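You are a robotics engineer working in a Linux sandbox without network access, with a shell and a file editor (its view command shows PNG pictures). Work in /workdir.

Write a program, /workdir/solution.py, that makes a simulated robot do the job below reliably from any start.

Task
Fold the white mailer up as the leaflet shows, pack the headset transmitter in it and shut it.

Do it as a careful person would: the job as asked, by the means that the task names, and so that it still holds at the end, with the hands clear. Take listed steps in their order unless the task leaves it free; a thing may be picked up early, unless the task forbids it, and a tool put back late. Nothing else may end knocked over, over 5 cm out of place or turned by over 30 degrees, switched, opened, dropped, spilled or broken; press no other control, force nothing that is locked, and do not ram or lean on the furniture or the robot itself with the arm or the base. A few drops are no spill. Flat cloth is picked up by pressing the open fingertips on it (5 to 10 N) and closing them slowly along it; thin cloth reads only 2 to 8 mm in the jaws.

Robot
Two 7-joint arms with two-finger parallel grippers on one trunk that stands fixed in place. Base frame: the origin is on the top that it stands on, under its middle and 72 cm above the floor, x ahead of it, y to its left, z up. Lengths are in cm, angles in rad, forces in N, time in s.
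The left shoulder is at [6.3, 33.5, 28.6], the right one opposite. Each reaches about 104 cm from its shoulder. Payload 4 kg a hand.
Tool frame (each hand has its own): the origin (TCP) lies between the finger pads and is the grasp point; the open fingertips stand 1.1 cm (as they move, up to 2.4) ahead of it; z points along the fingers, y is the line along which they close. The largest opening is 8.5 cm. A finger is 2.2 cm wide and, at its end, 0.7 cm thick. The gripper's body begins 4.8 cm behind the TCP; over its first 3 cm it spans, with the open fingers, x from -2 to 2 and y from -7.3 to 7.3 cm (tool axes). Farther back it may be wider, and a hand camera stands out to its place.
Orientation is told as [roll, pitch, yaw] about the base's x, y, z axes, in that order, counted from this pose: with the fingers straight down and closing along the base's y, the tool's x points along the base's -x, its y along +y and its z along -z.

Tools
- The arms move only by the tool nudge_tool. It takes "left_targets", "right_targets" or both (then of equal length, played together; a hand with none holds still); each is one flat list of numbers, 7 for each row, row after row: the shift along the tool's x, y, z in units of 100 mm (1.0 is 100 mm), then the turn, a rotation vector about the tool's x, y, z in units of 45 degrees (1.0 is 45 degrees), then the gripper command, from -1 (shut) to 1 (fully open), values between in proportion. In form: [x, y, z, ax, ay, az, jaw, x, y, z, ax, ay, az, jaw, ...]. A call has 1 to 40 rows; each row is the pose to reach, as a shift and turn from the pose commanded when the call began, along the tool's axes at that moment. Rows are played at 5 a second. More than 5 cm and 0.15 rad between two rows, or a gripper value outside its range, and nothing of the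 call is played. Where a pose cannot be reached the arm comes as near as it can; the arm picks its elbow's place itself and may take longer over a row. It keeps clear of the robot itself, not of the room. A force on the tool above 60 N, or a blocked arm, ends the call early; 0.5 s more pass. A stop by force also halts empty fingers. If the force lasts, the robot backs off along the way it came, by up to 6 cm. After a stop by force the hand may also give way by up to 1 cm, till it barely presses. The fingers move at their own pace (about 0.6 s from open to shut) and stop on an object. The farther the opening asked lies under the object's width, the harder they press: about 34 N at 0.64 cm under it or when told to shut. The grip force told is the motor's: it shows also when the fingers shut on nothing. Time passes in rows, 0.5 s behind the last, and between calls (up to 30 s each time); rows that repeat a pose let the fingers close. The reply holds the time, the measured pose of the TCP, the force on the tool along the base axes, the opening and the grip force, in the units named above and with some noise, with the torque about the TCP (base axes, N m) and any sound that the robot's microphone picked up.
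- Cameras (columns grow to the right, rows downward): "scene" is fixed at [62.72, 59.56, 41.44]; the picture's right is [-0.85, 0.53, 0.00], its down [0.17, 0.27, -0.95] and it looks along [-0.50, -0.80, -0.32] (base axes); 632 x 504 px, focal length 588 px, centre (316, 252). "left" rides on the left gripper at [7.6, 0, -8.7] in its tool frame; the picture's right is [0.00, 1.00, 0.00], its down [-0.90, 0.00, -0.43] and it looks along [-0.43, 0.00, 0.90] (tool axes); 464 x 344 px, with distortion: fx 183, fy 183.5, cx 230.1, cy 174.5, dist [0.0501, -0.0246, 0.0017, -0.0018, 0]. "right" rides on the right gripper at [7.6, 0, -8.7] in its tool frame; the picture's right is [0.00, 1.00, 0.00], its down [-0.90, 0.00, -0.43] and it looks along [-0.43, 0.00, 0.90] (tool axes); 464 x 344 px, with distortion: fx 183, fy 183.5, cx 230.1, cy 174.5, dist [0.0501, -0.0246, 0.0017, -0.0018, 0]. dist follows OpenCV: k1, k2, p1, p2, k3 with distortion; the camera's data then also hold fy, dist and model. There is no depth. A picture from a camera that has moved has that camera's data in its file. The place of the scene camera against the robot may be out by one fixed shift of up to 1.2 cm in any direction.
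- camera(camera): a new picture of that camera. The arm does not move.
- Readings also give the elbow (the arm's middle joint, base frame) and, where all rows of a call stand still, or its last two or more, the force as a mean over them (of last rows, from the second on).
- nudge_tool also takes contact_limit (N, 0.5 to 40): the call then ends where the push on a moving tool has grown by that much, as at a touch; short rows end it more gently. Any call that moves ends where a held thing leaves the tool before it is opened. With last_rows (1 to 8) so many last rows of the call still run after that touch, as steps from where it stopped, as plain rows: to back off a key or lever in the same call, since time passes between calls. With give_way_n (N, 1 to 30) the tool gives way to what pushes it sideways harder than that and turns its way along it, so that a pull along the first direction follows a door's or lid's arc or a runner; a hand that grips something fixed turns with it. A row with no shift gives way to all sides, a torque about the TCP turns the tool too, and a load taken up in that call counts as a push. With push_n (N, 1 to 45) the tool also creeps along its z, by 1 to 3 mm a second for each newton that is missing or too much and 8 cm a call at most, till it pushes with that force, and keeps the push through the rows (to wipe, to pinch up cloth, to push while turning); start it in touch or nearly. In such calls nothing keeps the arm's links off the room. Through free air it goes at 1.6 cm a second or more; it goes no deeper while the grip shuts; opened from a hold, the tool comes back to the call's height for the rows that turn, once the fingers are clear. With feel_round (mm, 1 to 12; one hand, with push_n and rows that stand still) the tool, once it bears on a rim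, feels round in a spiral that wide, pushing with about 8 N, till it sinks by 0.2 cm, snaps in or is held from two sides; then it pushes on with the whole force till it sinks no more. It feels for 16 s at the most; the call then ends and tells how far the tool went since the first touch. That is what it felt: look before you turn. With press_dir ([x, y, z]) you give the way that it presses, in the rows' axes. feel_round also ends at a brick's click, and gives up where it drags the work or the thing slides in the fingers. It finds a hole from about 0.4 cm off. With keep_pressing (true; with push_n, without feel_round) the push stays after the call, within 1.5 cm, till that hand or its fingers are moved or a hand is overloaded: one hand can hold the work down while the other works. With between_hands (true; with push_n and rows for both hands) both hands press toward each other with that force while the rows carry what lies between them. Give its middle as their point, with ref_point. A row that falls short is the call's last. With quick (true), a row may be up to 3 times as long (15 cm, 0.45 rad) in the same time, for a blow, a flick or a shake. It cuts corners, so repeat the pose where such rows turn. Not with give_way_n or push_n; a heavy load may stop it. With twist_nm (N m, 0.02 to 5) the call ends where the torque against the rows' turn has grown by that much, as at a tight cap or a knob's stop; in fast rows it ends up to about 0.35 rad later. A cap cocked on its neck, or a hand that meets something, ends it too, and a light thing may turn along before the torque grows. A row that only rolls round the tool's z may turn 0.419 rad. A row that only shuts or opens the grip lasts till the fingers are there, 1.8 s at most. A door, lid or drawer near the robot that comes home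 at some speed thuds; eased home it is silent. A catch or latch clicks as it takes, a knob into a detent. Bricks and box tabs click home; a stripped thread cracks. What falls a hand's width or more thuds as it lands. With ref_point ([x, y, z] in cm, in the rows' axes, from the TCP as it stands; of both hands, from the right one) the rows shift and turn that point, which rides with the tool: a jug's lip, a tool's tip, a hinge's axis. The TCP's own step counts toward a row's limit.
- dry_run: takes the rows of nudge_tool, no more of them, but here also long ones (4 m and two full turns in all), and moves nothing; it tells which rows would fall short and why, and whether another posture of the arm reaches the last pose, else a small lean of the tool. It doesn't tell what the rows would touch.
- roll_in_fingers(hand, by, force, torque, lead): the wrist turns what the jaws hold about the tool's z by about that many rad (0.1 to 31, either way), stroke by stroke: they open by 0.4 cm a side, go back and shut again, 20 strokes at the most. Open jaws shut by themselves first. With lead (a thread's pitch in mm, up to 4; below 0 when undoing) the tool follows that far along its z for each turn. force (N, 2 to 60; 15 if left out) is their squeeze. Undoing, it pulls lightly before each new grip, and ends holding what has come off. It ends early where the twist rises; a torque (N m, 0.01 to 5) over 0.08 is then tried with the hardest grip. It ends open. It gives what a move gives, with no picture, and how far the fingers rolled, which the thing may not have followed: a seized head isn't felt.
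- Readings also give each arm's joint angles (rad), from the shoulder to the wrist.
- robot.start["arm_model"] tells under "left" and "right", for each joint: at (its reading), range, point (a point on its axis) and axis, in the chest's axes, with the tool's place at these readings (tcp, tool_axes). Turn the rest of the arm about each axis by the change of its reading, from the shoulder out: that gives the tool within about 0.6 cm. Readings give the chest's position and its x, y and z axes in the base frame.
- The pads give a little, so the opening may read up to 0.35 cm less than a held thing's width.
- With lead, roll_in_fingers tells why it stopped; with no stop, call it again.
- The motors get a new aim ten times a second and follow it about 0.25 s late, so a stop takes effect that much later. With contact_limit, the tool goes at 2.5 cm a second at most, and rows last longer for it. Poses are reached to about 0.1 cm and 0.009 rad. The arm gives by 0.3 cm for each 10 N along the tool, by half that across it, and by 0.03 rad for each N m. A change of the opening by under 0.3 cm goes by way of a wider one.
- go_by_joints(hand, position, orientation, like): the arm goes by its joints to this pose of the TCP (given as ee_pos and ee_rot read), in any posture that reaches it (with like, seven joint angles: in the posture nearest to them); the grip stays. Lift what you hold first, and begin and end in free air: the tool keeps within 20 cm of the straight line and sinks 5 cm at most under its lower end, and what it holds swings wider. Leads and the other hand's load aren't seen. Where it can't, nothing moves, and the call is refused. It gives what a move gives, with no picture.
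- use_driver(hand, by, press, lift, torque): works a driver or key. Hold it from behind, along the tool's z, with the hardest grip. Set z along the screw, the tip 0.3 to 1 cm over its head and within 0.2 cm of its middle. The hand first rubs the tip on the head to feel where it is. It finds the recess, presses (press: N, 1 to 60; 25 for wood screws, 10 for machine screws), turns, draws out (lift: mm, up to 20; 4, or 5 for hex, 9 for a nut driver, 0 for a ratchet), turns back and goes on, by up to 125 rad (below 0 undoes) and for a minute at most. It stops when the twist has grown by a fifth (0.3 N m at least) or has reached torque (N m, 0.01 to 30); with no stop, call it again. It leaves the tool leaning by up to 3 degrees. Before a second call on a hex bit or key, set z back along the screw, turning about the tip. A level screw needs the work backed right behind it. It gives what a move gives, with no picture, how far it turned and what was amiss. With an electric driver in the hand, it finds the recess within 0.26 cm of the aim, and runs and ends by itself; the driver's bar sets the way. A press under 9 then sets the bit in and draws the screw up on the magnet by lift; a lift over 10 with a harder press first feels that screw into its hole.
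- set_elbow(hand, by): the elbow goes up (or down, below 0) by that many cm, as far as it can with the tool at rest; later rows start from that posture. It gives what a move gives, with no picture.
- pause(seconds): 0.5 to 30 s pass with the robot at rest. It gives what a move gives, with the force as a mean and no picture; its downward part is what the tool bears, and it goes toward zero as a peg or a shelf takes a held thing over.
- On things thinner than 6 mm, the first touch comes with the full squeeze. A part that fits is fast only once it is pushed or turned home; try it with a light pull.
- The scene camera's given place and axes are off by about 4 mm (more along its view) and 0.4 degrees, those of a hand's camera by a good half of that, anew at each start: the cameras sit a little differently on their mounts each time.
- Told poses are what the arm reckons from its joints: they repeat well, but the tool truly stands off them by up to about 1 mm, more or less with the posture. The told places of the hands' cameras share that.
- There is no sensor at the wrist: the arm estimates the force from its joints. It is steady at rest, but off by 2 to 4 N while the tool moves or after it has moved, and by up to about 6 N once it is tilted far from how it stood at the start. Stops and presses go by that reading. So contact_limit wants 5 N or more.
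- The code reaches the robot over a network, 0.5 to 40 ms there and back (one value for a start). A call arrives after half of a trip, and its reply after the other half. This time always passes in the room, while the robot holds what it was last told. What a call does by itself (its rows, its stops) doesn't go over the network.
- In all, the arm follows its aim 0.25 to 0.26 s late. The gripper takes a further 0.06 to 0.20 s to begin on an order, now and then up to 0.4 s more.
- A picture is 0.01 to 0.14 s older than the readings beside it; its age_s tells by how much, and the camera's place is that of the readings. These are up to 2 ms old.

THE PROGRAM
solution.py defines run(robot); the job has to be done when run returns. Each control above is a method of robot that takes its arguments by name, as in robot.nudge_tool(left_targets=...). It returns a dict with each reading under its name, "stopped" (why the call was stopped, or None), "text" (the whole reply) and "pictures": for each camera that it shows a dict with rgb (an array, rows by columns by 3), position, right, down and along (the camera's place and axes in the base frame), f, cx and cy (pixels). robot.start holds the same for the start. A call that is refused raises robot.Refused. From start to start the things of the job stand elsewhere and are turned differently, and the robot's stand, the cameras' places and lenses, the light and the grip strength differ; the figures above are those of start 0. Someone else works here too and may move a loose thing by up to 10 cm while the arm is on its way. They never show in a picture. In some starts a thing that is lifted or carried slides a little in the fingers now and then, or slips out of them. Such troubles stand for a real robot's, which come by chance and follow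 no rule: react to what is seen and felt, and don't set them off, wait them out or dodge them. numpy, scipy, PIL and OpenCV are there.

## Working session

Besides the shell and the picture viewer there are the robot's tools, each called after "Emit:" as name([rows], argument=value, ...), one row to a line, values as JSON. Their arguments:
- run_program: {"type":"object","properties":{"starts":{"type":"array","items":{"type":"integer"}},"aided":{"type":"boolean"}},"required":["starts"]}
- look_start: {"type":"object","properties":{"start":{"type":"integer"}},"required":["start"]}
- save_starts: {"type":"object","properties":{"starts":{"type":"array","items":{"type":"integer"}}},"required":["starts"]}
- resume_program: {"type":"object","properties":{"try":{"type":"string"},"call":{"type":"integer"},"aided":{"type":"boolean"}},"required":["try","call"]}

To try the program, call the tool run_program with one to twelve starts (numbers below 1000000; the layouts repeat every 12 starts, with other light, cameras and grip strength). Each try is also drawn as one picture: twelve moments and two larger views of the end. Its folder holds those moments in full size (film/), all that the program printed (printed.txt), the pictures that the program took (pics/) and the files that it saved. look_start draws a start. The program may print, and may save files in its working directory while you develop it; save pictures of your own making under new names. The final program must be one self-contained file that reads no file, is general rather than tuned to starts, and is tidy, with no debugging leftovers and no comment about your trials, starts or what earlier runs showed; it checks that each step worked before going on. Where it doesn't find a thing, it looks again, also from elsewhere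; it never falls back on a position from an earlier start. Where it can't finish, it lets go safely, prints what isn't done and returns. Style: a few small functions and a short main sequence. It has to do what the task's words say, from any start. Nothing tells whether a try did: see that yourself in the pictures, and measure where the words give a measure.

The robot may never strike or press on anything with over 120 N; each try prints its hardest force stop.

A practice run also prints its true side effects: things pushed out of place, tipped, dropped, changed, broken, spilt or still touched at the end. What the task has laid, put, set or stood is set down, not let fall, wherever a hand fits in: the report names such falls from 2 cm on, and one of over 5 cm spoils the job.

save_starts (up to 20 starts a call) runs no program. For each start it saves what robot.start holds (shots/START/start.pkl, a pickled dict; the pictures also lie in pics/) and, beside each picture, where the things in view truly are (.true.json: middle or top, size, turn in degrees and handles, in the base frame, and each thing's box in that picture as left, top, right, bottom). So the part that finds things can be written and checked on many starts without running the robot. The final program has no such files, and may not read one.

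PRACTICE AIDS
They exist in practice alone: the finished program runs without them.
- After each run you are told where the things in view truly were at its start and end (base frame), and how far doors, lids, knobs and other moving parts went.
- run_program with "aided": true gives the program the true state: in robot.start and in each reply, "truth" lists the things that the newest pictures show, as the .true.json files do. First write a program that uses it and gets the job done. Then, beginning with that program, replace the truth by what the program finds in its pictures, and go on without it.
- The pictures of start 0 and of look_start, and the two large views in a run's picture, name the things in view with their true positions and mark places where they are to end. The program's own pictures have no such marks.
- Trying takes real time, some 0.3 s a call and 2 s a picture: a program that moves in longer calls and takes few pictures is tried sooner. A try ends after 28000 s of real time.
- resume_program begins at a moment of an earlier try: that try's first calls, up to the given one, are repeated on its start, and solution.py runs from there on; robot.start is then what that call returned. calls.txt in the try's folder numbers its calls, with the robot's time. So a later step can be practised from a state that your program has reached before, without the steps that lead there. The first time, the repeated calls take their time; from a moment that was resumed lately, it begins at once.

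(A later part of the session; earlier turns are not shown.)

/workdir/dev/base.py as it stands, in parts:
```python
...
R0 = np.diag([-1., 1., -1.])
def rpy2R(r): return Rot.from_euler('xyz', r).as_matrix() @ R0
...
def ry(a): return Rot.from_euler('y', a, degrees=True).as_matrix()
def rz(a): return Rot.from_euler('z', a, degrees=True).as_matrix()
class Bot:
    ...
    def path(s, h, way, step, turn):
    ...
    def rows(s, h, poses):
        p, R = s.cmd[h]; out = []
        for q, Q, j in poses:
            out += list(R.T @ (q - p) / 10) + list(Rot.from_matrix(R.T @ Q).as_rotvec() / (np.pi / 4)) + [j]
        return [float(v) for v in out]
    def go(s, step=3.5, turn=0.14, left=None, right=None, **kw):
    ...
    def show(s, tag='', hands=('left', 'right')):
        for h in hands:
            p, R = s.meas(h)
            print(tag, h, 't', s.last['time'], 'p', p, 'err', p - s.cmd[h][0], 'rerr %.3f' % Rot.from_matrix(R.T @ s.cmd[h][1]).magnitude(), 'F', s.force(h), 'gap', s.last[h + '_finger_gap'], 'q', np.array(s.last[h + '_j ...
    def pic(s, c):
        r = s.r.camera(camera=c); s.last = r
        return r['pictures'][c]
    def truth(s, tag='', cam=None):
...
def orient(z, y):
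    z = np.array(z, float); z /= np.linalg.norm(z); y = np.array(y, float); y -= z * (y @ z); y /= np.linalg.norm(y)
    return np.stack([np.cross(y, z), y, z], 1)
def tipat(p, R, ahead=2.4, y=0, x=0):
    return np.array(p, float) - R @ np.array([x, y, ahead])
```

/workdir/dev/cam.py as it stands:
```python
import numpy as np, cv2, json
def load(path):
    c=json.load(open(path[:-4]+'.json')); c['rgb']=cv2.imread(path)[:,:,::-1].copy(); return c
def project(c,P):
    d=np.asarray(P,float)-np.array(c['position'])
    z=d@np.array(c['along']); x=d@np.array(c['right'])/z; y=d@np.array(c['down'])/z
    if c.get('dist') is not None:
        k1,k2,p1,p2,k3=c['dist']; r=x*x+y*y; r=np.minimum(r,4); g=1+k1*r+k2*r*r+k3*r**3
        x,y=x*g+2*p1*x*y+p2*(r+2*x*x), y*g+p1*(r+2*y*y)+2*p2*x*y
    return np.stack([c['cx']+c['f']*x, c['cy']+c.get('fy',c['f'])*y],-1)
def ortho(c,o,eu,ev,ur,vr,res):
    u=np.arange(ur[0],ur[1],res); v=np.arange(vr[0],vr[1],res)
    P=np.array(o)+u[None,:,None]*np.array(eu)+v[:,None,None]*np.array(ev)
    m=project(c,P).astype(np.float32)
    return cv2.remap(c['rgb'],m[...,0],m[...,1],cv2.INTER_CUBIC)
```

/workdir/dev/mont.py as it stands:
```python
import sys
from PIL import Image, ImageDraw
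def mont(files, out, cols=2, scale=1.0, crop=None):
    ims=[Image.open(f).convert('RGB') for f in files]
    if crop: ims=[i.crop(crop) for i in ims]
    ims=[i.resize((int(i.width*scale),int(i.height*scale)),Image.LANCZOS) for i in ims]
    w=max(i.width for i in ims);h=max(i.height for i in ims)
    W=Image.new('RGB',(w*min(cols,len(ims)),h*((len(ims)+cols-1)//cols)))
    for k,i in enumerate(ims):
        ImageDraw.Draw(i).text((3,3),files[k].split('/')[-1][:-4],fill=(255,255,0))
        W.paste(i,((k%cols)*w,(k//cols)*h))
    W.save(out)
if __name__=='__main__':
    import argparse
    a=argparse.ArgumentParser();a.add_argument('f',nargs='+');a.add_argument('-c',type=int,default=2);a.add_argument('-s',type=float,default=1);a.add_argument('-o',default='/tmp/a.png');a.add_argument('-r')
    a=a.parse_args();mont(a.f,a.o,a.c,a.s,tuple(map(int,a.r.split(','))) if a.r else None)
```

Emit:
run_program(starts=[0], aided=true)

```text
start 0: the program crashed; ended at 20 s after 16 calls; force stops 0; side effects: none; picture: runs/003_start0/film.png
truly, at the start (base frame, cm): white mailer middle [21.2, -1.5, 0.2], turned 98.0 degrees; headset transmitter middle [23.2, -35.9, 1.2], turned 133.0 degrees; white mailer inside top [20.9, -1.5, 0.3], turned 98.0 degrees; white mailer left front ear middle [30.3, -10.6, 0.2], turned to -0.0 degrees (shut 90.0, open 0.0); white mailer front wall middle [28.9, -0.4, 0.2], turned to 0.0 degrees (shut 90.0, open 0.0); white mailer left inner wall middle [23.6, -17.9, 0.2], turned to 0.0 degrees (shut 90.0, open 0.0); white mailer right front ear middle [27.4, 9.8, 0.2], turned to -0.0 degrees (shut 90.0, open 0.0); white mailer left wall top middle [23.2, -15.1, 0.2], turned to 0.0 degrees (shut 90.0, open 0.0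)
truly, at the end (base frame, cm): white mailer middle [24.5, -5.2, 0.2], turned 92.0 degrees; headset transmitter middle [23.2, -35.9, 1.2], turned 133.0 degrees; white mailer inside top [24.1, -5.2, 0.3], turned 92.0 degrees; white mailer left outer wall middle [24.9, -16.1, 0.2], turned to 0.0 degrees (shut 90.0, open 0.0); white mailer front wall middle [32.2, -4.8, 0.2], turned to 0.1 degrees (shut 90.0, open 0.0); white mailer left front ear middle [32.6, -15.1, 0.2], turned to 0.0 degrees (shut 90.0, open 0.0); white mailer left wall top middle [25.1, -18.9, 0.2], turned to 0.0 degrees (shut 90.0, open 0.0); white mailer back wall middle [16.7, -5.5, 0.2], turned to 0.0 degrees (shut 90.0, open 0.0); white mailer left back ear middle [17.3, -15.8, 0.2], turned to 0.0 degrees (shut 90.0, open 0.0); white mailer left inner wall middle [25.2, -21.8, 0.2], turned to 0.0 degrees (shut 90.0, open 0.0); white mailer right outer wall middle [24.0, 5.7, 0.2], turned to 0.0 degrees (shut 90.0, open 0.0); white mailer right front ear middle [31.7, 5.4, 0.2], turned to 0.0 degrees (shut 90.0, open 0.0); white mailer left lid wing middle [9.3, -14.9, 0.2], turned to 0.0 degrees (shut 90.0, open 0.0); white mailer lid middle [9.0, -5.8, 0.2], turned to -0.0 degrees (shut 90.0, open 0.0); white mailer right back ear middle [16.4, 4.7, 0.2], turned to 0.1 degrees (shut 90.0, open 0.0); white mailer right wall top middle [23.9, 8.6, 0.2], turned to -0.0 degrees (shut 90.0, open 0.0)
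truly, parts that move: white mailer left front ear turns from 90 (shut) to 0 (open) degrees: -0 at the start, -0 to -0 on the way, 0 at the end; white mailer front wall turns from 90 (shut) to 0 (open) degrees: 0 at the start, 0 to 0.1 on the way, 0.1 at the end; white mailer left inner wall turns from 90 (shut) to 0 (open) degrees: 0 at the start, 0 to 0 on the way, 0 at the end; white mailer right front ear turns from 90 (shut) to 0 (open) degrees: -0 at the start, -0 to -0 on the way, 0 at the end; white mailer left wall top turns from 90 (shut) to 0 (open) degrees: 0 at the start, 0 to 0 on the way, 0 at the end; white mailer back wall turns from 90 (shut) to 0 (open) degrees: -0 at the start, -0 to -0 on the way, 0 at the end; white mailer left outer wall turns from 90 (shut) to 0 (open) degrees: -0 at the start, -0 to -0 on the way, 0 at the end; white mailer right outer wall turns from 90 (shut) to 0 (open) degrees: -0 at the start, -0 to -0 on the way, 0 at the end
.65] err [-0.01 -0.03  0.05] rerr 0.004 F [-0.2 -0.4  0.8] gap 8.52 q [ 1.1   0.67 -0.08  2.09  0.13  0.39  1.72]
z1.5 left t 7.5 p [21.18 -1.53  1.54] err [-0.02 -0.03  0.04] rerr 0.004 F [-0.4 -0.8  0. ] gap 8.52 q [ 1.1   0.67 -0.08  2.09  0.13  0.39  1.72]
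z1.4 left t 8.9 p [21.18 -1.53  1.44] err [-0.02 -0.03  0.04] rerr 0.004 F [-0.1 -0.2  0.1] gap 8.52 q [ 1.1   0.67 -0.08  2.09  0.13  0.38  1.72]
z1.3 left t 10.2 p [21.19 -1.54  1.38] err [-0.01 -0.04  0.08] rerr 0.004 F [0.1 0.2 1.3] gap 8.52 q [ 1.1   0.67 -0.08  2.09  0.13  0.38  1.72]
z1.2 left t 11.5 p [21.19 -1.54  1.37] err [-0.01 -0.04  0.17] rerr 0.004 F [-0.8  1.3  5.4] gap 8.52 q [ 1.1   0.67 -0.08  2.09  0.13  0.38  1.72]
z1.1 left t 12.9 p [21.19 -1.54  1.37] err [-0.01 -0.04  0.27] rerr 0.004 F [-0.9  1.5  5.4] gap 8.52 q [ 1.1   0.67 -0.08  2.09  0.13  0.38  1.72]
pressed | M [21.2, -1.5, 0.2] yaw 98.0 tilt 0 BW=0 FW=0 LBE=0 LFE=0 LIW=-0 LOW=0 LWT=-0 RBE=0 RFE=0 RIW=-0 ROW=0 RWT=-0 T [23.2, -35.9, 1.2] 133.0 lid=-0
dragged left t 15.4 p [26.23 -9.98  1.34] err [-0.07  0.02  0.24] rerr 0.005 F [-2.3  2.6  7.4] gap 8.56 q [ 1.04  0.8  -0.13  1.75  0.17  0.61  1.87]
dragged | M [24.4, -5.1, 0.2] yaw 93.0 tilt 0 BW=0 FW=0 LBE=0 LFE=0 LIW=0 LLW=0 LOW=-0 LWT=0 RBE=0 RFE=0 ROW=0 RWT=-0 T [23.2, -35.9, 1.2] 133.0 lid=-0
 left t 20.3 p [26.29 -9.99  5.02] err [-0.01  0.01  0.02] rerr 0.002 F [-0.8  0.8 -0.1] gap 0.0 q [ 1.02  0.73 -0.16  1.73  0.16  0.69  1.87]
 right t 20.3 p [ 44.57 -14.66  12.19] err [ 0.27 -4.66  3.5 ] rerr 0.599 F [-0.5  0.2 -0.4] gap 8.52 q [ 0.4   1.19  0.03  0.83 -0.1   2.05 -2.94]
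look | M [24.5, -5.2, 0.2] yaw 92.0 tilt 0 BW=0 FW=0 LBE=0 LFE=0 LIW=0 LLW=0 LOW=0 LWT=0 RBE=0 RFE=0 ROW=0 RWT=-0 T [23.2, -35.9, 1.2] 133.0 lid=-0
look | M [24.5, -5.2, 0.2] yaw 92.0 tilt 0 BW=0 FW=0 LBE=0 LFE=0 LIW=0 LLW=0 LOW=0 LWT=0 RBE=0 RFE=0 ROW=0 RWT=-0 T [23.2, -35.9, 1.2] 133.0 lid=-0
Traceback (most recent call last):
  File "solution.py", line 85, in run
    r = robot.dry_run(left_targets=[0, 0, -1, 0, 0, 0, 1, 20, 0, 0, 0, 0, 0, 1])
Refused: 20 is not a number from -15 to 15
```

```bash
cd /workdir; cat > dev/last.sh <<'EOF'
#!/bin/bash
ls -d /workdir/runs/*/ | sort | tail -1
EOF
chmod +x dev/last.sh; cd $(dev/last.sh); cut -c1-400 printed.txt; ls pics/*.png
```

```text
above left t 3.6 p [21.17 -1.52  2.97] err [-0.03 -0.02 -0.03] rerr 0.005 F [-0.6 -0.9 -0.9] gap 8.52 q [ 1.09  0.64 -0.08  2.08  0.13  0.43  1.72]
z1.8 left t 4.9 p [21.2  -1.53  1.84] err [ 0.   -0.03  0.04] rerr 0.003 F [ 0.3  0.4 -0.1] gap 8.52 q [ 1.1   0.66 -0.08  2.09  0.13  0.39  1.72]
z1.6 left t 6.2 p [21.19 -1.53  1.65] err [-0.01 -0.03  0.05] rerr 0.004 F [-0.2 -0.4  0.8] gap 8.52 q [ 1.1   0.67 -0.08  2.09  0.13  0.39  1.72]
z1.5 left t 7.5 p [21.18 -1.53  1.54] err [-0.02 -0.03  0.04] rerr 0.004 F [-0.4 -0.8  0. ] gap 8.52 q [ 1.1   0.67 -0.08  2.09  0.13  0.39  1.72]
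z1.4 left t 8.9 p [21.18 -1.53  1.44] err [-0.02 -0.03  0.04] rerr 0.004 F [-0.1 -0.2  0.1] gap 8.52 q [ 1.1   0.67 -0.08  2.09  0.13  0.38  1.72]
z1.3 left t 10.2 p [21.19 -1.54  1.38] err [-0.01 -0.04  0.08] rerr 0.004 F [0.1 0.2 1.3] gap 8.52 q [ 1.1   0.67 -0.08  2.09  0.13  0.38  1.72]
z1.2 left t 11.5 p [21.19 -1.54  1.37] err [-0.01 -0.04  0.17] rerr 0.004 F [-0.8  1.3  5.4] gap 8.52 q [ 1.1   0.67 -0.08  2.09  0.13  0.38  1.72]
z1.1 left t 12.9 p [21.19 -1.54  1.37] err [-0.01 -0.04  0.27] rerr 0.004 F [-0.9  1.5  5.4] gap 8.52 q [ 1.1   0.67 -0.08  2.09  0.13  0.38  1.72]
pressed | M [21.2, -1.5, 0.2] yaw 98.0 tilt 0 BW=0 FW=0 LBE=0 LFE=0 LIW=-0 LOW=0 LWT=-0 RBE=0 RFE=0 RIW=-0 ROW=0 RWT=-0 T [23.2, -35.9, 1.2] 133.0 lid=-0
dragged left t 15.4 p [26.23 -9.98  1.34] err [-0.07  0.02  0.24] rerr 0.005 F [-2.3  2.6  7.4] gap 8.56 q [ 1.04  0.8  -0.13  1.75  0.17  0.61  1.87]
dragged | M [24.4, -5.1, 0.2] yaw 93.0 tilt 0 BW=0 FW=0 LBE=0 LFE=0 LIW=0 LLW=0 LOW=-0 LWT=0 RBE=0 RFE=0 ROW=0 RWT=-0 T [23.2, -35.9, 1.2] 133.0 lid=-0
 left t 20.3 p [26.29 -9.99  5.02] err [-0.01  0.01  0.02] rerr 0.002 F [-0.8  0.8 -0.1] gap 0.0 q [ 1.02  0.73 -0.16  1.73  0.16  0.69  1.87]
 right t 20.3 p [ 44.57 -14.66  12.19] err [ 0.27 -4.66  3.5 ] rerr 0.599 F [-0.5  0.2 -0.4] gap 8.52 q [ 0.4   1.19  0.03  0.83 -0.1   2.05 -2.94]
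look | M [24.5, -5.2, 0.2] yaw 92.0 tilt 0 BW=0 FW=0 LBE=0 LFE=0 LIW=0 LLW=0 LOW=0 LWT=0 RBE=0 RFE=0 ROW=0 RWT=-0 T [23.2, -35.9, 1.2] 133.0 lid=-0
look | M [24.5, -5.2, 0.2] yaw 92.0 tilt 0 BW=0 FW=0 LBE=0 LFE=0 LIW=0 LLW=0 LOW=0 LWT=0 RBE=0 RFE=0 ROW=0 RWT=-0 T [23.2, -35.9, 1.2] 133.0 lid=-0
Traceback (most recent call last):
  File "solution.py", line 85, in run
    r = robot.dry_run(left_targets=[0, 0, -1, 0, 0, 0, 1, 20, 0, 0, 0, 0, 0, 1])
Refused: 20 is not a number from -15 to 15
pics/000_left.png
pics/000_right.png
pics/000_scene.png
pics/011_scene.png
pics/013_scene.png
pics/016_right.png
pics/017_scene.png
```

```bash
cd $(/workdir/dev/last.sh)/pics; python3 /workdir/dev/mont.py 016_right.png 017_scene.png -s 1.4
```

```text
(no output)
```

View /tmp/a.png

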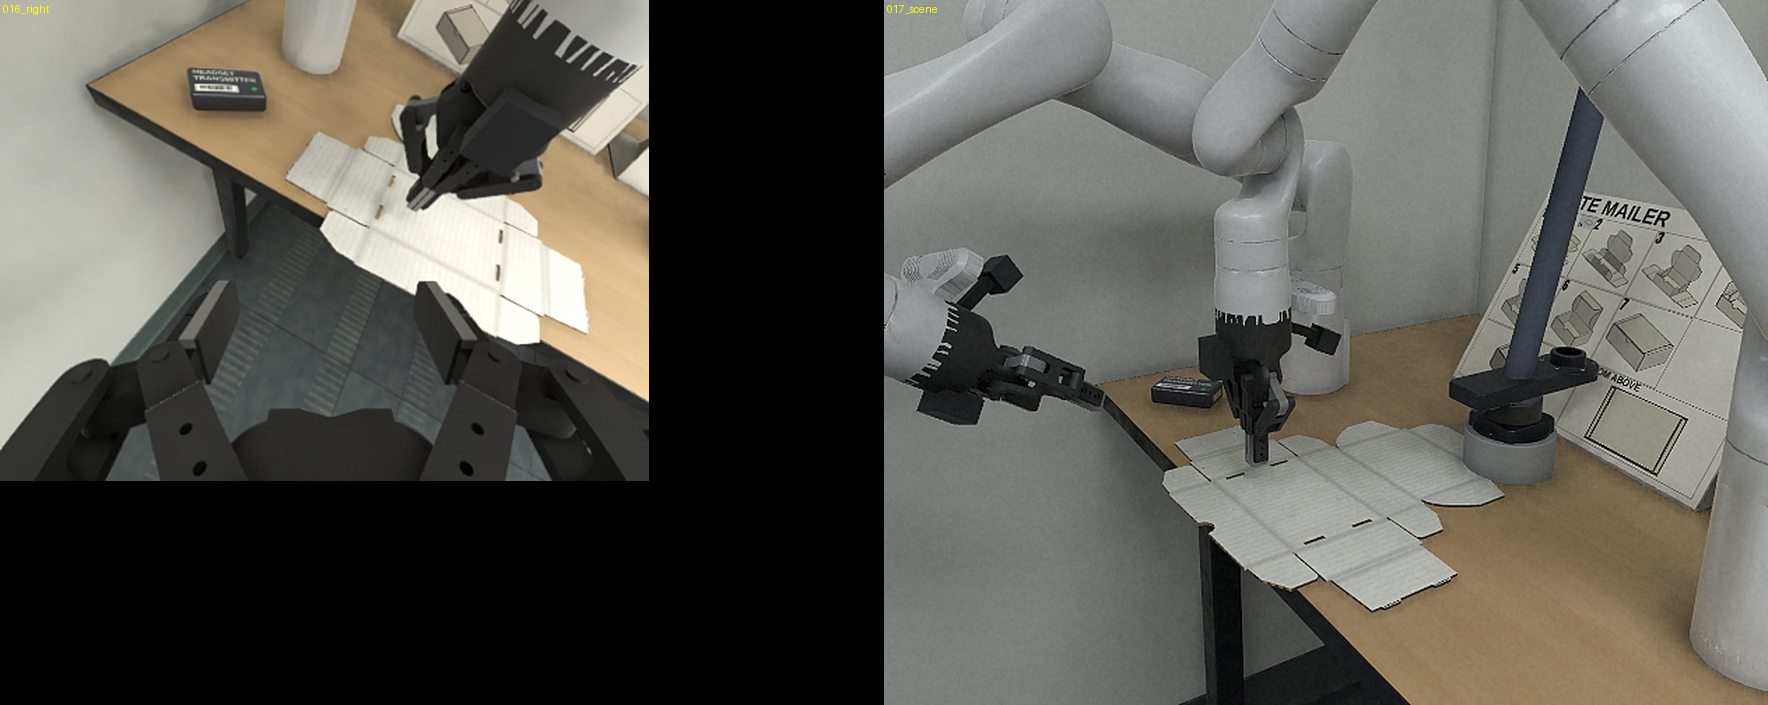

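```bash
cd /workdir; cat > dev/kin.py <<'EOF'
import numpy as np, pickle
from scipy.spatial.transform import Rotation as Rot
ST=pickle.load(open('/workdir/shots/0/start.pkl','rb'))
def rotm(a,t):
    K=np.array([[0,-a[2],a[1]],[a[2],0,-a[0]],[-a[1],a[0],0]]); return np.eye(3)+np.sin(t)*K+(1-np.cos(t))*K@K
class Arm:
    def __init__(s,h,st=ST):
        m=st['arm_model'][h]; c=np.array(st['chest position'])
        s.q0=np.array(m['at']); s.rng=np.array(m['range']); s.pt=np.array(m['point'])+c
        s.ax=np.array(m['axis']); s.ax/=np.linalg.norm(s.ax,axis=1)[:,None]
        s.tcp=np.array(m['tcp'])+c; s.R=Rot.from_matrix(np.array(m['tool_axes']).T).as_matrix()
    def fk(s,q):
        R=np.eye(3); t=np.zeros(3); P=[];A=[]
        for i in range(7):
            p=R@s.pt[i]+t; a=R@s.ax[i]; P.append(p);A.append(a)
            Q=rotm(a,q[i]-s.q0[i]); R=Q@R; t=Q@(t-p)+p
        return R@s.tcp+t,R@s.R,np.array(P),np.array(A)
    def ik(s,p,R,q,it=100,margin=0.03):
        q=np.array(q,float); lo=s.rng[:,0]+margin; hi=s.rng[:,1]-margin
        for _ in range(it):
            pp,RR,P,A=s.fk(q)
            e=np.r_[(p-pp)/30,Rot.from_matrix(R@RR.T).as_rotvec()]
            if np.linalg.norm(e)<1e-3: return q,True
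            J=np.r_[np.cross(A,pp-P).T/30,A.T]
            free=np.ones(7,bool)
            for _ in range(3):
                Jf=J*free; d=Jf.T@np.linalg.solve(Jf@Jf.T+1e-3*np.eye(6),e)
                bad=((q<=lo)&(d<0))|((q>=hi)&(d>0))
                if not bad.any(): break
                free&=~bad
            d*=min(1,0.3/max(1e-9,np.abs(d).max()))
            q=np.clip(q+d,lo,hi)
        return q,False
if __name__=='__main__':
    import sys; sys.path.insert(0,'/workdir/dev')
    from base import *
    A=Arm('right')
    print(A.fk([0.87,0.12,0.19,2.21,-0.44,1.21,-0.62])[:2])
    A.rng[6]=[-99,99]
    q0=[1.49,0.39,0.43,1.81,0.06,1.36,-2.65]
    for tip in ([22,-5,2],[30,-5,2],[12,-5,2],[24,-20,2],[24,10,2]):
        print('tip',tip)
        for az in range(0,360,45):
            # az: direction in which the wrist leans
            q,ok=A.ik(np.array(tip)+[0,0,2.4],R0,q0); mx=0
            for t in range(5,95,5):
                R=rz(az)@ry(t)@rz(-az)@R0
                q2,ok=A.ik(tipat(tip,R),R,q)
                if not ok: break
                q=q2;mx=t
            print('  lean az',az,'max',mx,q)
EOF
python3 dev/kin.py
```

```text
(array([ 12.21, -12.07,  21.92]), array([[ 0.85, -0.18, -0.49],
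       [-0.16, -0.98,  0.09],
       [-0.5 ,  0.  , -0.87]]))
tip [22, -5, 2]
  lean az 0 max 90 [ 0.55  1.54  0.06  1.12 -0.61  2.01 -3.36]
  lean az 45 max 70 [ 1.05  1.4   0.31  1.01 -0.32  2.01 -3.85]
  lean az 90 max 75 [ 1.59  1.52  0.7   1.01 -0.16  1.98 -4.09]
  lean az 135 max 90 [ 2.24  1.75  0.98  1.34 -0.08  1.6  -4.54]
  lean az 180 max 90 [ 3.02  2.    1.05  1.97 -0.4   0.88 -5.05]
  lean az 225 max 15 [ 0.58  0.66 -0.78  2.5  -1.35 -0.56 -2.94]
  lean az 270 max 15 [ 0.44  0.6  -0.59  2.47 -1.21 -0.17 -2.83]
  lean az 315 max 90 [ 0.06  1.46 -0.06  1.75 -0.85  1.48 -2.35]
tip [30, -5, 2]
  lean az 0 max 80 [ 0.37  1.53 -0.23  0.87 -0.35  2.01 -3.61]
  lean az 45 max 60 [ 1.02  1.38  0.54  0.91 -0.39  2.01 -3.68]
  lean az 90 max 75 [ 1.46  1.57  0.78  0.86 -0.12  2.01 -3.98]
  lean az 135 max 90 [ 2.13  1.81  1.08  1.37 -0.1   1.47 -4.45]
  lean az 180 max 90 [ 2.93  2.17  1.11  2.06 -0.67  0.71 -4.8 ]
  lean az 225 max 20 [ 0.56  0.6  -0.44  2.47 -0.88 -0.36 -3.14]
  lean az 270 max 40 [-0.05  0.84 -0.43  2.5  -2.25  0.48 -1.08]
  lean az 315 max 90 [ 0.08  1.47 -0.01  1.48 -0.88  1.69 -2.51]
tip [12, -5, 2]
  lean az 0 max 90 [ 0.66  1.47  0.07  1.47 -0.67  1.78 -3.21]
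  lean az 45 max 85 [ 0.94  1.53 -0.23  1.04 -0.16  2.01 -4.24]
  lean az 90 max 75 [ 1.73  1.46  0.59  1.11 -0.24  1.98 -4.25]
  lean az 135 max 90 [ 2.33  1.68  0.84  1.24 -0.07  1.8  -4.68]
  lean az 180 max 90 [ 3.02  1.77  0.91  1.79 -0.09  1.13 -5.36]
  lean az 225 max 10 [ 1.09  0.55 -0.52  2.5   1.52  0.38 -6.16]
  lean az 270 max 5 [ 1.54  0.48  0.28  2.47 -0.88  0.19 -3.58]
  lean az 315 max 20 [ 0.57  0.61 -0.51  2.5  -1.24  0.06 -2.9 ]
tip [24, -20, 2]
  lean az 0 max 90 [-0.3   1.93 -1.22  1.26  0.48  2.01 -4.24]
  lean az 45 max 90 [ 0.67  1.53 -0.08  1.18  0.12  2.01 -3.96]
  lean az 90 max 90 [ 0.9   1.57 -0.5   1.4   0.65  2.01 -5.01]
  lean az 135 max 0 [-0.23  1.14 -1.5   2.5   1.34  1.19 -5.35]
  lean az 180 max 0 [-0.23  1.14 -1.5   2.5   1.34  1.19 -5.35]
  lean az 225 max 0 [-0.23  1.14 -1.5   2.5   1.34  1.19 -5.35]
  lean az 270 max 0 [-0.23  1.14 -1.5   2.5   1.34  1.19 -5.35]
  lean az 315 max 0 [-0.23  1.14 -1.5   2.5   1.34  1.19 -5.35]
tip [24, 10, 2]
  lean az 0 max 80 [ 0.64  1.61 -0.22  0.65 -0.62  2.01 -3.82]
  lean az 45 max 45 [ 1.19  1.34  0.51  0.72 -0.58  1.96 -3.98]
  lean az 90 max 45 [ 1.51  1.36  0.71  0.73 -0.35  1.9  -4.17]
  lean az 135 max 85 [ 1.89  1.78  1.04  0.58 -0.    2.01 -4.49]
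  lean az 180 max 90 [ 2.67  2.04  1.34  1.59 -0.35  0.99 -4.95]
  lean az 225 max 90 [ 1.77  1.67 -0.06  2.24 -1.15 -2.01 -4.58]
  lean az 270 max 90 [ 0.1   1.73 -0.31  2.23 -1.84  1.4  -0.71]
  lean az 315 max 90 [ 0.37  1.47 -0.1   1.55 -1.15  1.53 -2.51]
```

```bash
cd /workdir; cat > dev/e3.py <<'EOF'
def run(robot):
    b = Bot(robot)
    c = robot.start['pictures']['scene']
    al = np.array(c['along']); dn = np.array(c['down']); rt = np.array(c['right'])
    p = np.array(c['position']) + 55 * al + 9 * dn - 8 * rt
    b.go(right=[([40, -35, 25], R0)])
    for y, j in ((al, -1), (-rt, -1), (-rt, 1), (-rt, 0)):
        R = orient(dn, y)
        b.go(left=[(p, R, j)] * 5)
        b.show('', ['left']); b.pic('scene'); print(b.last['left_ee_pos'], b.last['left_ee_rot'])
    # clearance between the hands, both vertical
    for yl, yr, jl in ((0, 0, -1), (0, 0, 1), (90, 270, -1), (270, 90, -1)):
        b.go(left=[([38, 20, 15], rz(yl / 2) @ R0, jl), ([38, 20, 15], rz(yl) @ R0, jl)], right=[([38, -15, 15], rz(yr / 2) @ R0, jl), ([38, -15, 15], rz(yr) @ R0, jl)]) if False else None
    for jl in (-1, 1):
        b.go(left=[([38, 15, 15], R0, jl)] * 4, right=[([38, -10, 15], R0, jl)] * 4)
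        r = robot.dry_run(left_targets=b.rows('left', b.path('left', [([38, -5, 15], R0)], 1, 1)))
        print(r['text'], list(r.keys()))
    b.go(left=[([38, 15, 15], R0, -1)] * 4, right=[([38, -10, 15], R0, -1)] * 4)
    b.go(step=1, left=[([38, -3, 15], R0, -1)]); print(b.last['text']); b.pic('scene')
EOF
cat dev/base.py dev/e3.py > solution.py
```

```text
(no output)
```

Emit:
run_program(starts=[0])

```text
start 0: the program crashed; ended at 6 s after 3 calls; force stops 0; side effects: none; picture: runs/004_start0/film.png
truly, at the start (base frame, cm): white mailer middle [21.2, -1.5, 0.2], turned 98.0 degrees; headset transmitter middle [23.2, -35.9, 1.2], turned 133.0 degrees; white mailer inside top [20.9, -1.5, 0.3], turned 98.0 degrees; white mailer left front ear middle [30.3, -10.6, 0.2], turned to -0.0 degrees (shut 90.0, open 0.0); white mailer front wall middle [28.9, -0.4, 0.2], turned to 0.0 degrees (shut 90.0, open 0.0); white mailer left inner wall middle [23.6, -17.9, 0.2], turned to 0.0 degrees (shut 90.0, open 0.0); white mailer right front ear middle [27.4, 9.8, 0.2], turned to -0.0 degrees (shut 90.0, open 0.0); white mailer left wall top middle [23.2, -15.1, 0.2], turned to 0.0 degrees (shut 90.0, open 0.0)
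truly, at the end (base frame, cm): white mailer middle [21.2, -1.5, 0.2], turned 98.0 degrees; headset transmitter middle [23.2, -35.9, 1.2], turned 133.0 degrees; white mailer inside top [20.9, -1.5, 0.3], turned 98.0 degrees; white mailer right front ear middle [27.4, 9.8, 0.2], turned to -0.0 degrees (shut 90.0, open 0.0); white mailer front wall middle [28.9, -0.4, 0.2], turned to 0.0 degrees (shut 90.0, open 0.0); white mailer right outer wall middle [19.7, 9.3, 0.2], turned to -0.0 degrees (shut 90.0, open 0.0); white mailer right wall top middle [19.3, 12.2, 0.2], turned to 0.0 degrees (shut 90.0, open 0.0); white mailer right inner wall middle [18.9, 15.0, 0.2], turned to 0.0 degrees (shut 90.0, open 0.0); white mailer left front ear middle [30.3, -10.6, 0.2], turned to -0.0 degrees (shut 90.0, open 0.0); white mailer left inner wall middle [23.6, -17.9, 0.2], turned to 0.0 degrees (shut 90.0, open 0.0); white mailer right back ear middle [12.2, 7.6, 0.2], turned to 0.0 degrees (shut 90.0, open 0.0); white mailer left wall top middle [23.2, -15.1, 0.2], turned to 0.0 degrees (shut 90.0, open 0.0); white mailer left outer wall middle [22.8, -12.3, 0.2], turned to -0.0 degrees (shut 90.0, open 0.0); white mailer back wall middle [13.5, -2.6, 0.2], turned to -0.0 degrees (shut 90.0, open 0.0); white mailer left back ear middle [15.1, -12.7, 0.2], turned to 0.0 degrees (shut 90.0, open 0.0); white mailer right lid wing middle [4.6, 5.3, 0.2], turned to 0.0 degrees (shut 90.0, open 0.0)
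truly, parts that move: white mailer left front ear turns from 90 (shut) to 0 (open) degrees: -0 at the start, -0 to -0 on the way, -0 at the end; white mailer front wall turns from 90 (shut) to 0 (open) degrees: 0 at the start, 0 to 0 on the way, 0 at the end; white mailer left inner wall turns from 90 (shut) to 0 (open) degrees: 0 at the start, 0 to 0 on the way, 0 at the end; white mailer right front ear turns from 90 (shut) to 0 (open) degrees: -0 at the start, -0 to -0 on the way, -0 at the end; white mailer left wall top turns from 90 (shut) to 0 (open) degrees: 0 at the start, 0 to 0 on the way, 0 at the end; white mailer left outer wall turns from 90 (shut) to 0 (open) degrees: -0 at the start, -0 to -0 on the way, -0 at the end; white mailer left back ear turns from 90 (shut) to 0 (open) degrees: 0 at the start, 0 to 0 on the way, 0 at the end; white mailer right outer wall turns from 90 (shut) to 0 (open) degrees: -0 at the start, -0 to -0 on the way, -0 at the end
 left t 6.3 p [43.52 13.64 15.13] err [ 0.04 -0.02  0.01] rerr 0.004 F [ 0.  -0.8  0.8] gap 0.0 q [ 1.18  0.55  0.69  1.85 -0.01  0.85 -0.  ]
Traceback (most recent call last):
  File "solution.py", line 77, in run
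    b.show('', ['left']); b.pic('scene'); print(b.last['left_ee_pos'], b.last['left_ee_rot'])
                                                ~~~~~~^^^^^^^^^^^^^^^
KeyError: 'left_ee_pos'
```

```bash
cd /workdir; python3 - <<'EOF'
s=open('dev/base.py').read()
s=s.replace("r = s.r.camera(camera=c); s.last = r\n","r = s.r.camera(camera=c); s.last = {**s.last, **r}\n")
open('dev/base.py','w').write(s)
EOF
cat dev/base.py dev/e3.py > solution.py
```

```text
(no output)
```

Emit:
run_program(starts=[0], aided=true)

```text
start 0: the program ran to its end; ended at 28 s after 16 calls; force stops 0; side effects: none; picture: runs/005_start0/film.png
truly, at the start (base frame, cm): white mailer middle [21.2, -1.5, 0.2], turned 98.0 degrees; headset transmitter middle [23.2, -35.9, 1.2], turned 133.0 degrees; white mailer inside top [20.9, -1.5, 0.3], turned 98.0 degrees; white mailer left front ear middle [30.3, -10.6, 0.2], turned to -0.0 degrees (shut 90.0, open 0.0); white mailer front wall middle [28.9, -0.4, 0.2], turned to 0.0 degrees (shut 90.0, open 0.0); white mailer left inner wall middle [23.6, -17.9, 0.2], turned to 0.0 degrees (shut 90.0, open 0.0); white mailer right front ear middle [27.4, 9.8, 0.2], turned to -0.0 degrees (shut 90.0, open 0.0); white mailer left wall top middle [23.2, -15.1, 0.2], turned to 0.0 degrees (shut 90.0, open 0.0)
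truly, at the end (base frame, cm): white mailer middle [21.2, -1.5, 0.2], turned 98.0 degrees; headset transmitter middle [23.2, -35.9, 1.2], turned 133.0 degrees; white mailer inside top [20.9, -1.5, 0.3], turned 98.0 degrees; white mailer left front ear middle [30.3, -10.6, 0.2], turned to -0.0 degrees (shut 90.0, open 0.0); white mailer front wall middle [28.9, -0.4, 0.2], turned to 0.0 degrees (shut 90.0, open 0.0); white mailer right front ear middle [27.4, 9.8, 0.2], turned to -0.0 degrees (shut 90.0, open 0.0); white mailer left outer wall middle [22.8, -12.3, 0.2], turned to -0.0 degrees (shut 90.0, open 0.0); white mailer left wall top middle [23.2, -15.1, 0.2], turned to 0.0 degrees (shut 90.0, open 0.0); white mailer left inner wall middle [23.6, -17.9, 0.2], turned to 0.0 degrees (shut 90.0, open 0.0); white mailer right outer wall middle [19.7, 9.3, 0.2], turned to -0.0 degrees (shut 90.0, open 0.0); white mailer right wall top middle [19.3, 12.2, 0.2], turned to 0.0 degrees (shut 90.0, open 0.0); white mailer left back ear middle [15.1, -12.7, 0.2], turned to 0.0 degrees (shut 90.0, open 0.0); white mailer right inner wall middle [18.9, 15.0, 0.2], turned to 0.0 degrees (shut 90.0, open 0.0); white mailer back wall middle [13.5, -2.6, 0.2], turned to -0.0 degrees (shut 90.0, open 0.0); white mailer right back ear middle [12.2, 7.6, 0.2], turned to 0.0 degrees (shut 90.0, open 0.0); white mailer left lid wing middle [7.1, -12.6, 0.2], turned to 0.0 degrees (shut 90.0, open 0.0)
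truly, parts that move: white mailer left front ear turns from 90 (shut) to 0 (open) degrees: -0 at the start, -0 to -0 on the way, -0 at the end; white mailer front wall turns from 90 (shut) to 0 (open) degrees: 0 at the start, 0 to 0 on the way, 0 at the end; white mailer left inner wall turns from 90 (shut) to 0 (open) degrees: 0 at the start, 0 to 0 on the way, 0 at the end; white mailer right front ear turns from 90 (shut) to 0 (open) degrees: -0 at the start, -0 to -0 on the way, -0 at the end; white mailer left wall top turns from 90 (shut) to 0 (open) degrees: 0 at the start, 0 to 0 on the way, 0 at the end; white mailer left outer wall turns from 90 (shut) to 0 (open) degrees: -0 at the start, -0 to -0 on the way, -0 at the end; white mailer left back ear turns from 90 (shut) to 0 (open) degrees: 0 at the start, 0 to 0 on the way, 0 at the end; white mailer right outer wall turns from 90 (shut) to 0 (open) degrees: -0 at the start, -0 to -0 on the way, -0 at the end
 left t 6.3 p [43.5  13.62 15.14] err [ 0.02 -0.04  0.02] rerr 0.003 F [ 0. -1.  1.] gap 0.0 q [ 1.19  0.55  0.69  1.85 -0.01  0.85 -0.01]
[43.5, 13.62, 15.14] [-0.332, 0.0, 2.581]
 left t 10.0 p [43.5  13.67 15.12] err [ 0.02  0.01 -0.  ] rerr 0.007 F [-0.6  0.   0. ] gap 0.0 q [ 1.44  0.72  1.16  1.87 -0.41  0.92 -1.17]
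[43.5, 13.67, 15.12] [0.004, 0.327, -2.133]
 left t 12.2 p [43.48 13.67 15.12] err [-0.    0.01 -0.  ] rerr 0.004 F [-1.   0.3  0.2] gap 8.52 q [ 1.44  0.72  1.16  1.87 -0.42  0.92 -1.18]
[43.48, 13.67, 15.12] [0.003, 0.327, -2.126]
 left t 14.2 p [43.48 13.67 15.12] err [-0.    0.01 -0.  ] rerr 0.004 F [-0.9  0.4  0.5] gap 4.28 q [ 1.44  0.72  1.16  1.87 -0.42  0.92 -1.18]
[43.48, 13.67, 15.12] [0.003, 0.327, -2.126]
left hand would fall short: row 15, 16, 17, 18, 19, 20 (row 15: the arm would meet the other arm; short by 0.9 cm and 0.0 rad; no clear posture reaches the last pose from here; it does with the tool turned by [-0.262, 0.0, 0.0] rad about the base axes) ['stopped', 'text', 'left hand would fall short', 'truth', 'pictures']
left hand would fall short: row 15, 16, 17, 18, 19, 20 (row 15: the arm would meet the other arm; short by 0.9 cm and 0.0 rad; no clear posture reaches the last pose from here; it does with the tool turned by [-0.262, 0.0, 0.0] rad about the base axes) ['stopped', 'text', 'left hand would fall short', 'truth', 'pictures']
time: 27.6
left_ee_pos: [38.06, 1.37, 14.99]
left_ee_rot: [-0.019, -0.002, 0.009]
left_contact_force: [-1.2, 12.7, 0.6]
left_wrist_torque: [-0.79, 0.14, -0.04]
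left_finger_gap: 0.0
left_gripper_force: 27.7
left_joint angles: [1.541, 1.278, 1.855, 1.778, -1.237, 1.78, -2.836]
left_elbow: [8.6, -7.4, 40.11]
left hand out of reach, approached as far as the arm can: row 15 (row 15: the arm would meet the other arm; short by 0.9 cm and 0.0 rad)
right_ee_pos: [38.12, -10.62, 14.94]
right_ee_rot: [0.017, 0.0, -0.01]
right_contact_force: [0.8, -13.5, -0.6]
right_wrist_torque: [0.92, 0.09, 0.0]
right_finger_gap: 0.0
right_gripper_force: 27.4
right_joint angles: [1.452, 0.737, 1.363, 1.967, -0.826, 1.15, -2.894]
right_elbow: [10.52, -4.59, 59.29]
left joints allow a turn about the tool's z of: [0.873, -0.175]
chest position: [0.01, 0.03, 28.56]
chest axes: [[1.0, 0.0, 0.0], [0.0, 1.0, 0.0], [0.0, 0.0, 1.0]]
```

```bash
cd /workdir; ls runs/005_start0/pics/*.png; python3 -c "
import sys,glob; sys.path.insert(0,'dev')
from cam import *; from base import *
F=sorted(glob.glob('runs/005_start0/pics/*scene.png'))[1:5]
poses=[([43.5,13.62,15.14],[-0.332,0,2.581]),([43.5,13.67,15.12],[0.004,0.327,-2.133]),([43.48,13.67,15.12],[0.003,0.327,-2.126]),([43.48,13.67,15.12],[0.003,0.327,-2.126])]
out=[]
res=0.03
for k,(f,(p,r)) in enumerate(zip(F,poses)):
    if k==3: continue
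    c=load(f); R=rpy2R(r); e=R[:,0] if k==0 else R[:,1]
    W=11 if k==0 else 8.5
    im=ortho(c,p,e,R[:,2],(-W,W),(-22,4),res)
    im=(255*(im/255.)**0.6).astype(np.uint8)
    for u in range(-int(W),int(W)+1):
        x=int((u+W)/res); cv2.putText(im,str(u),(x-8,im.shape[0]-4),0,0.35,(0,0,255))
        for v in range(-22,4): cv2.circle(im,(x,int((v+22)/res)),1,(255,0,0),-1)
    for v in range(-22,4): cv2.putText(im,str(v),(0,int((v+22)/res)+4),0,0.35,(0,0,255))
    out.append(im)
cv2.imwrite('/tmp/a.png',np.hstack(out)[:,:,::-1])
"
```

```text
runs/005_start0/pics/000_left.png
runs/005_start0/pics/000_right.png
runs/005_start0/pics/000_scene.png
runs/005_start0/pics/004_scene.png
runs/005_start0/pics/006_scene.png
runs/005_start0/pics/008_scene.png
runs/005_start0/pics/010_scene.png
runs/005_start0/pics/019_scene.png
```

View /tmp/a.png

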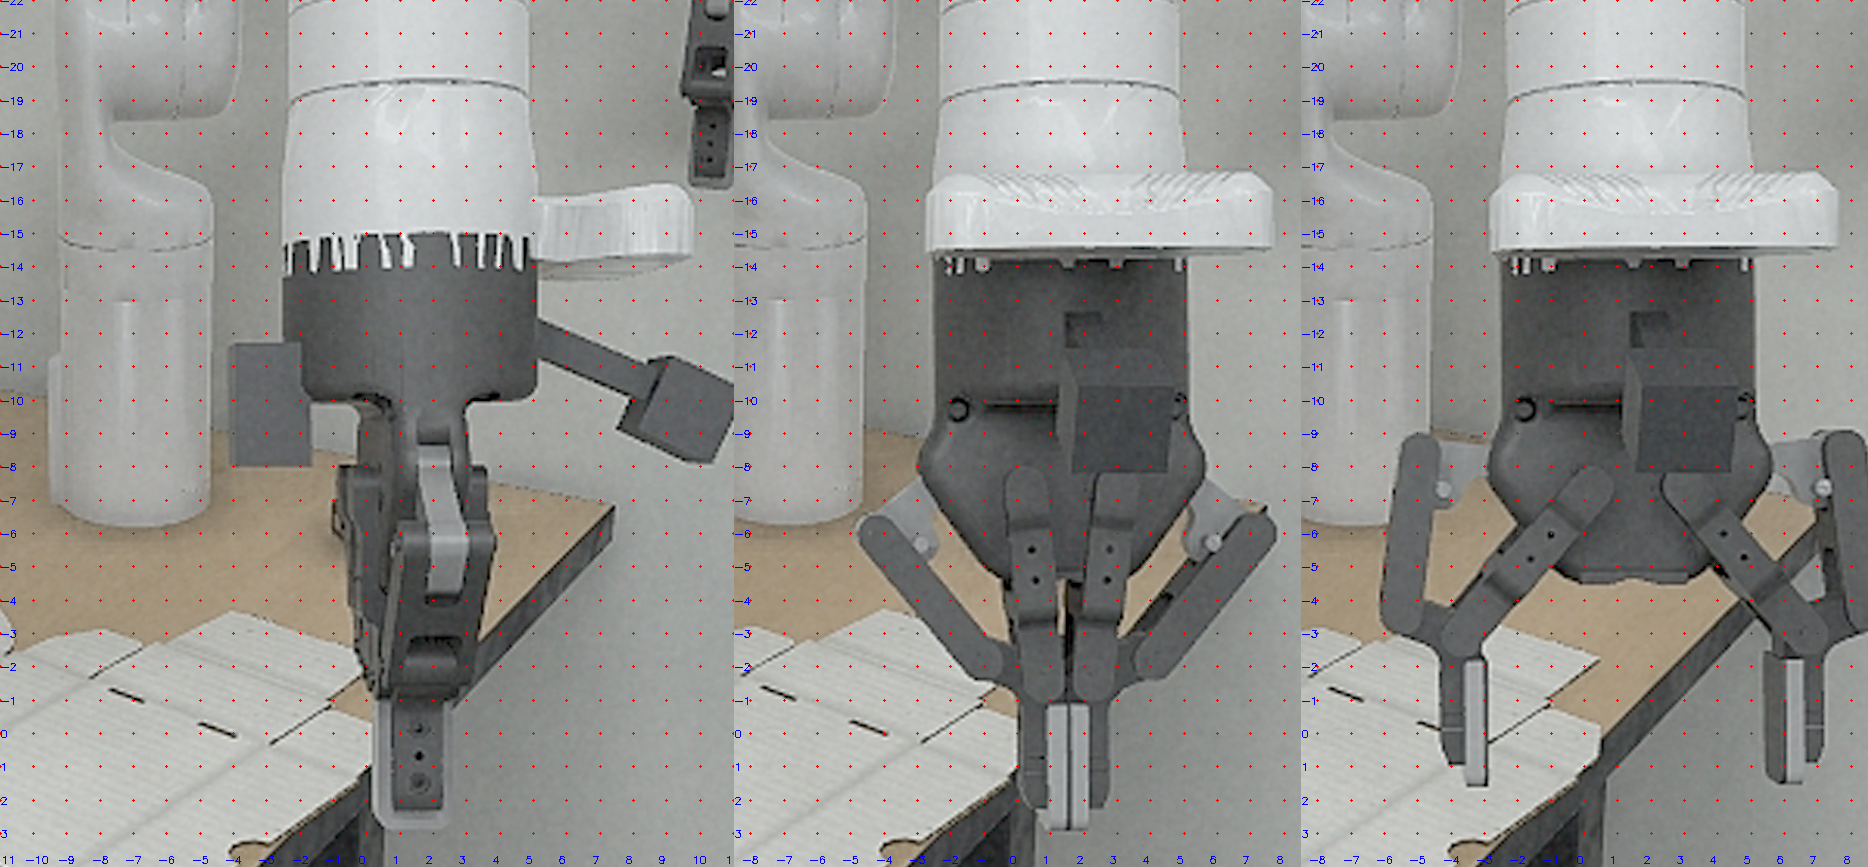

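```bash
cd /workdir; cat >> dev/base.py <<'EOF'
class Frame:
    def __init__(s, c, yaw): s.c = np.array([c[0], c[1], 0.]); s.yaw = yaw; s.R = rz(yaw)
    def __call__(s, u, v, z): return s.c + s.R @ np.array([u, v, z], float)
def true_frame(b):
    T = {t['name']: t for t in b.last['truth']}
    m = T['white mailer']
    return Frame(m['centre'], (m['yaw'] - 90 + 180) % 360 - 180)
EOF
cat > dev/e4.py <<'EOF'
def run(robot):
    b = Bot(robot)
    F = true_frame(b)
    RL = F.R @ R0; RR = F.R @ rz(180) @ R0
    b.go(left=[(F(0, 4, 20), RL)], right=[([38, -25, 25], rz(90) @ R0, -1), (F(16, -12, 20), RR)])
    b.go(left=[(F(-3, 3, 3), RL)], right=[(F(13, -5, 5), RR)])
    b.go(step=.5, left=[(F(-3, 3, 0.95), RL)] * 3, right=[(F(12, -5, 2.45), RR)] * 3)
    b.show('held')
    def face(u, z): return (F(u + 1.1, -5, z + 2.4), RR)
    for u in (10.4, 10.2, 10.05):
        b.go(step=.3, right=[face(u, .05)] * 3); b.show('u%.2f' % u, ['right'])
    b.truth('touch', 'scene')
    r = 4.85
    def arc(a): return face(5.25 + r * np.cos(np.radians(a)), 0.05 + min(r * np.sin(np.radians(a)), 3.2))
    for a0, a1 in ((0, 15), (15, 30), (30, 60), (60, 90)):
        b.go(step=.3, right=[arc(a) for a in np.linspace(a0, a1, 6)[1:]]); b.show('a%d' % a1, ['right']); b.truth('', 'scene')
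        if a1 >= 30:
            b.go(step=1, right=[face(11, 3.2 if a1 > 30 else 0.1)] * 3); b.truth('released', 'scene')
    b.go(step=.5, right=[face(5.4, 3.2)] * 3); b.show('', ['right']); b.truth('90', 'scene')
    for u in (4.5, 3.5):
        b.go(step=.5, right=[face(u, 3.2)] * 3); b.show('', ['right']); b.truth('push%.1f' % u, 'scene')
        b.go(step=1, right=[face(11, 3.2)] * 3); b.truth('released', 'scene')
    for k in range(3):
        b.last = robot.pause(seconds=5); b.truth('wait')
EOF
cat dev/base.py dev/e4.py > solution.py
```

```text
(no output)
```

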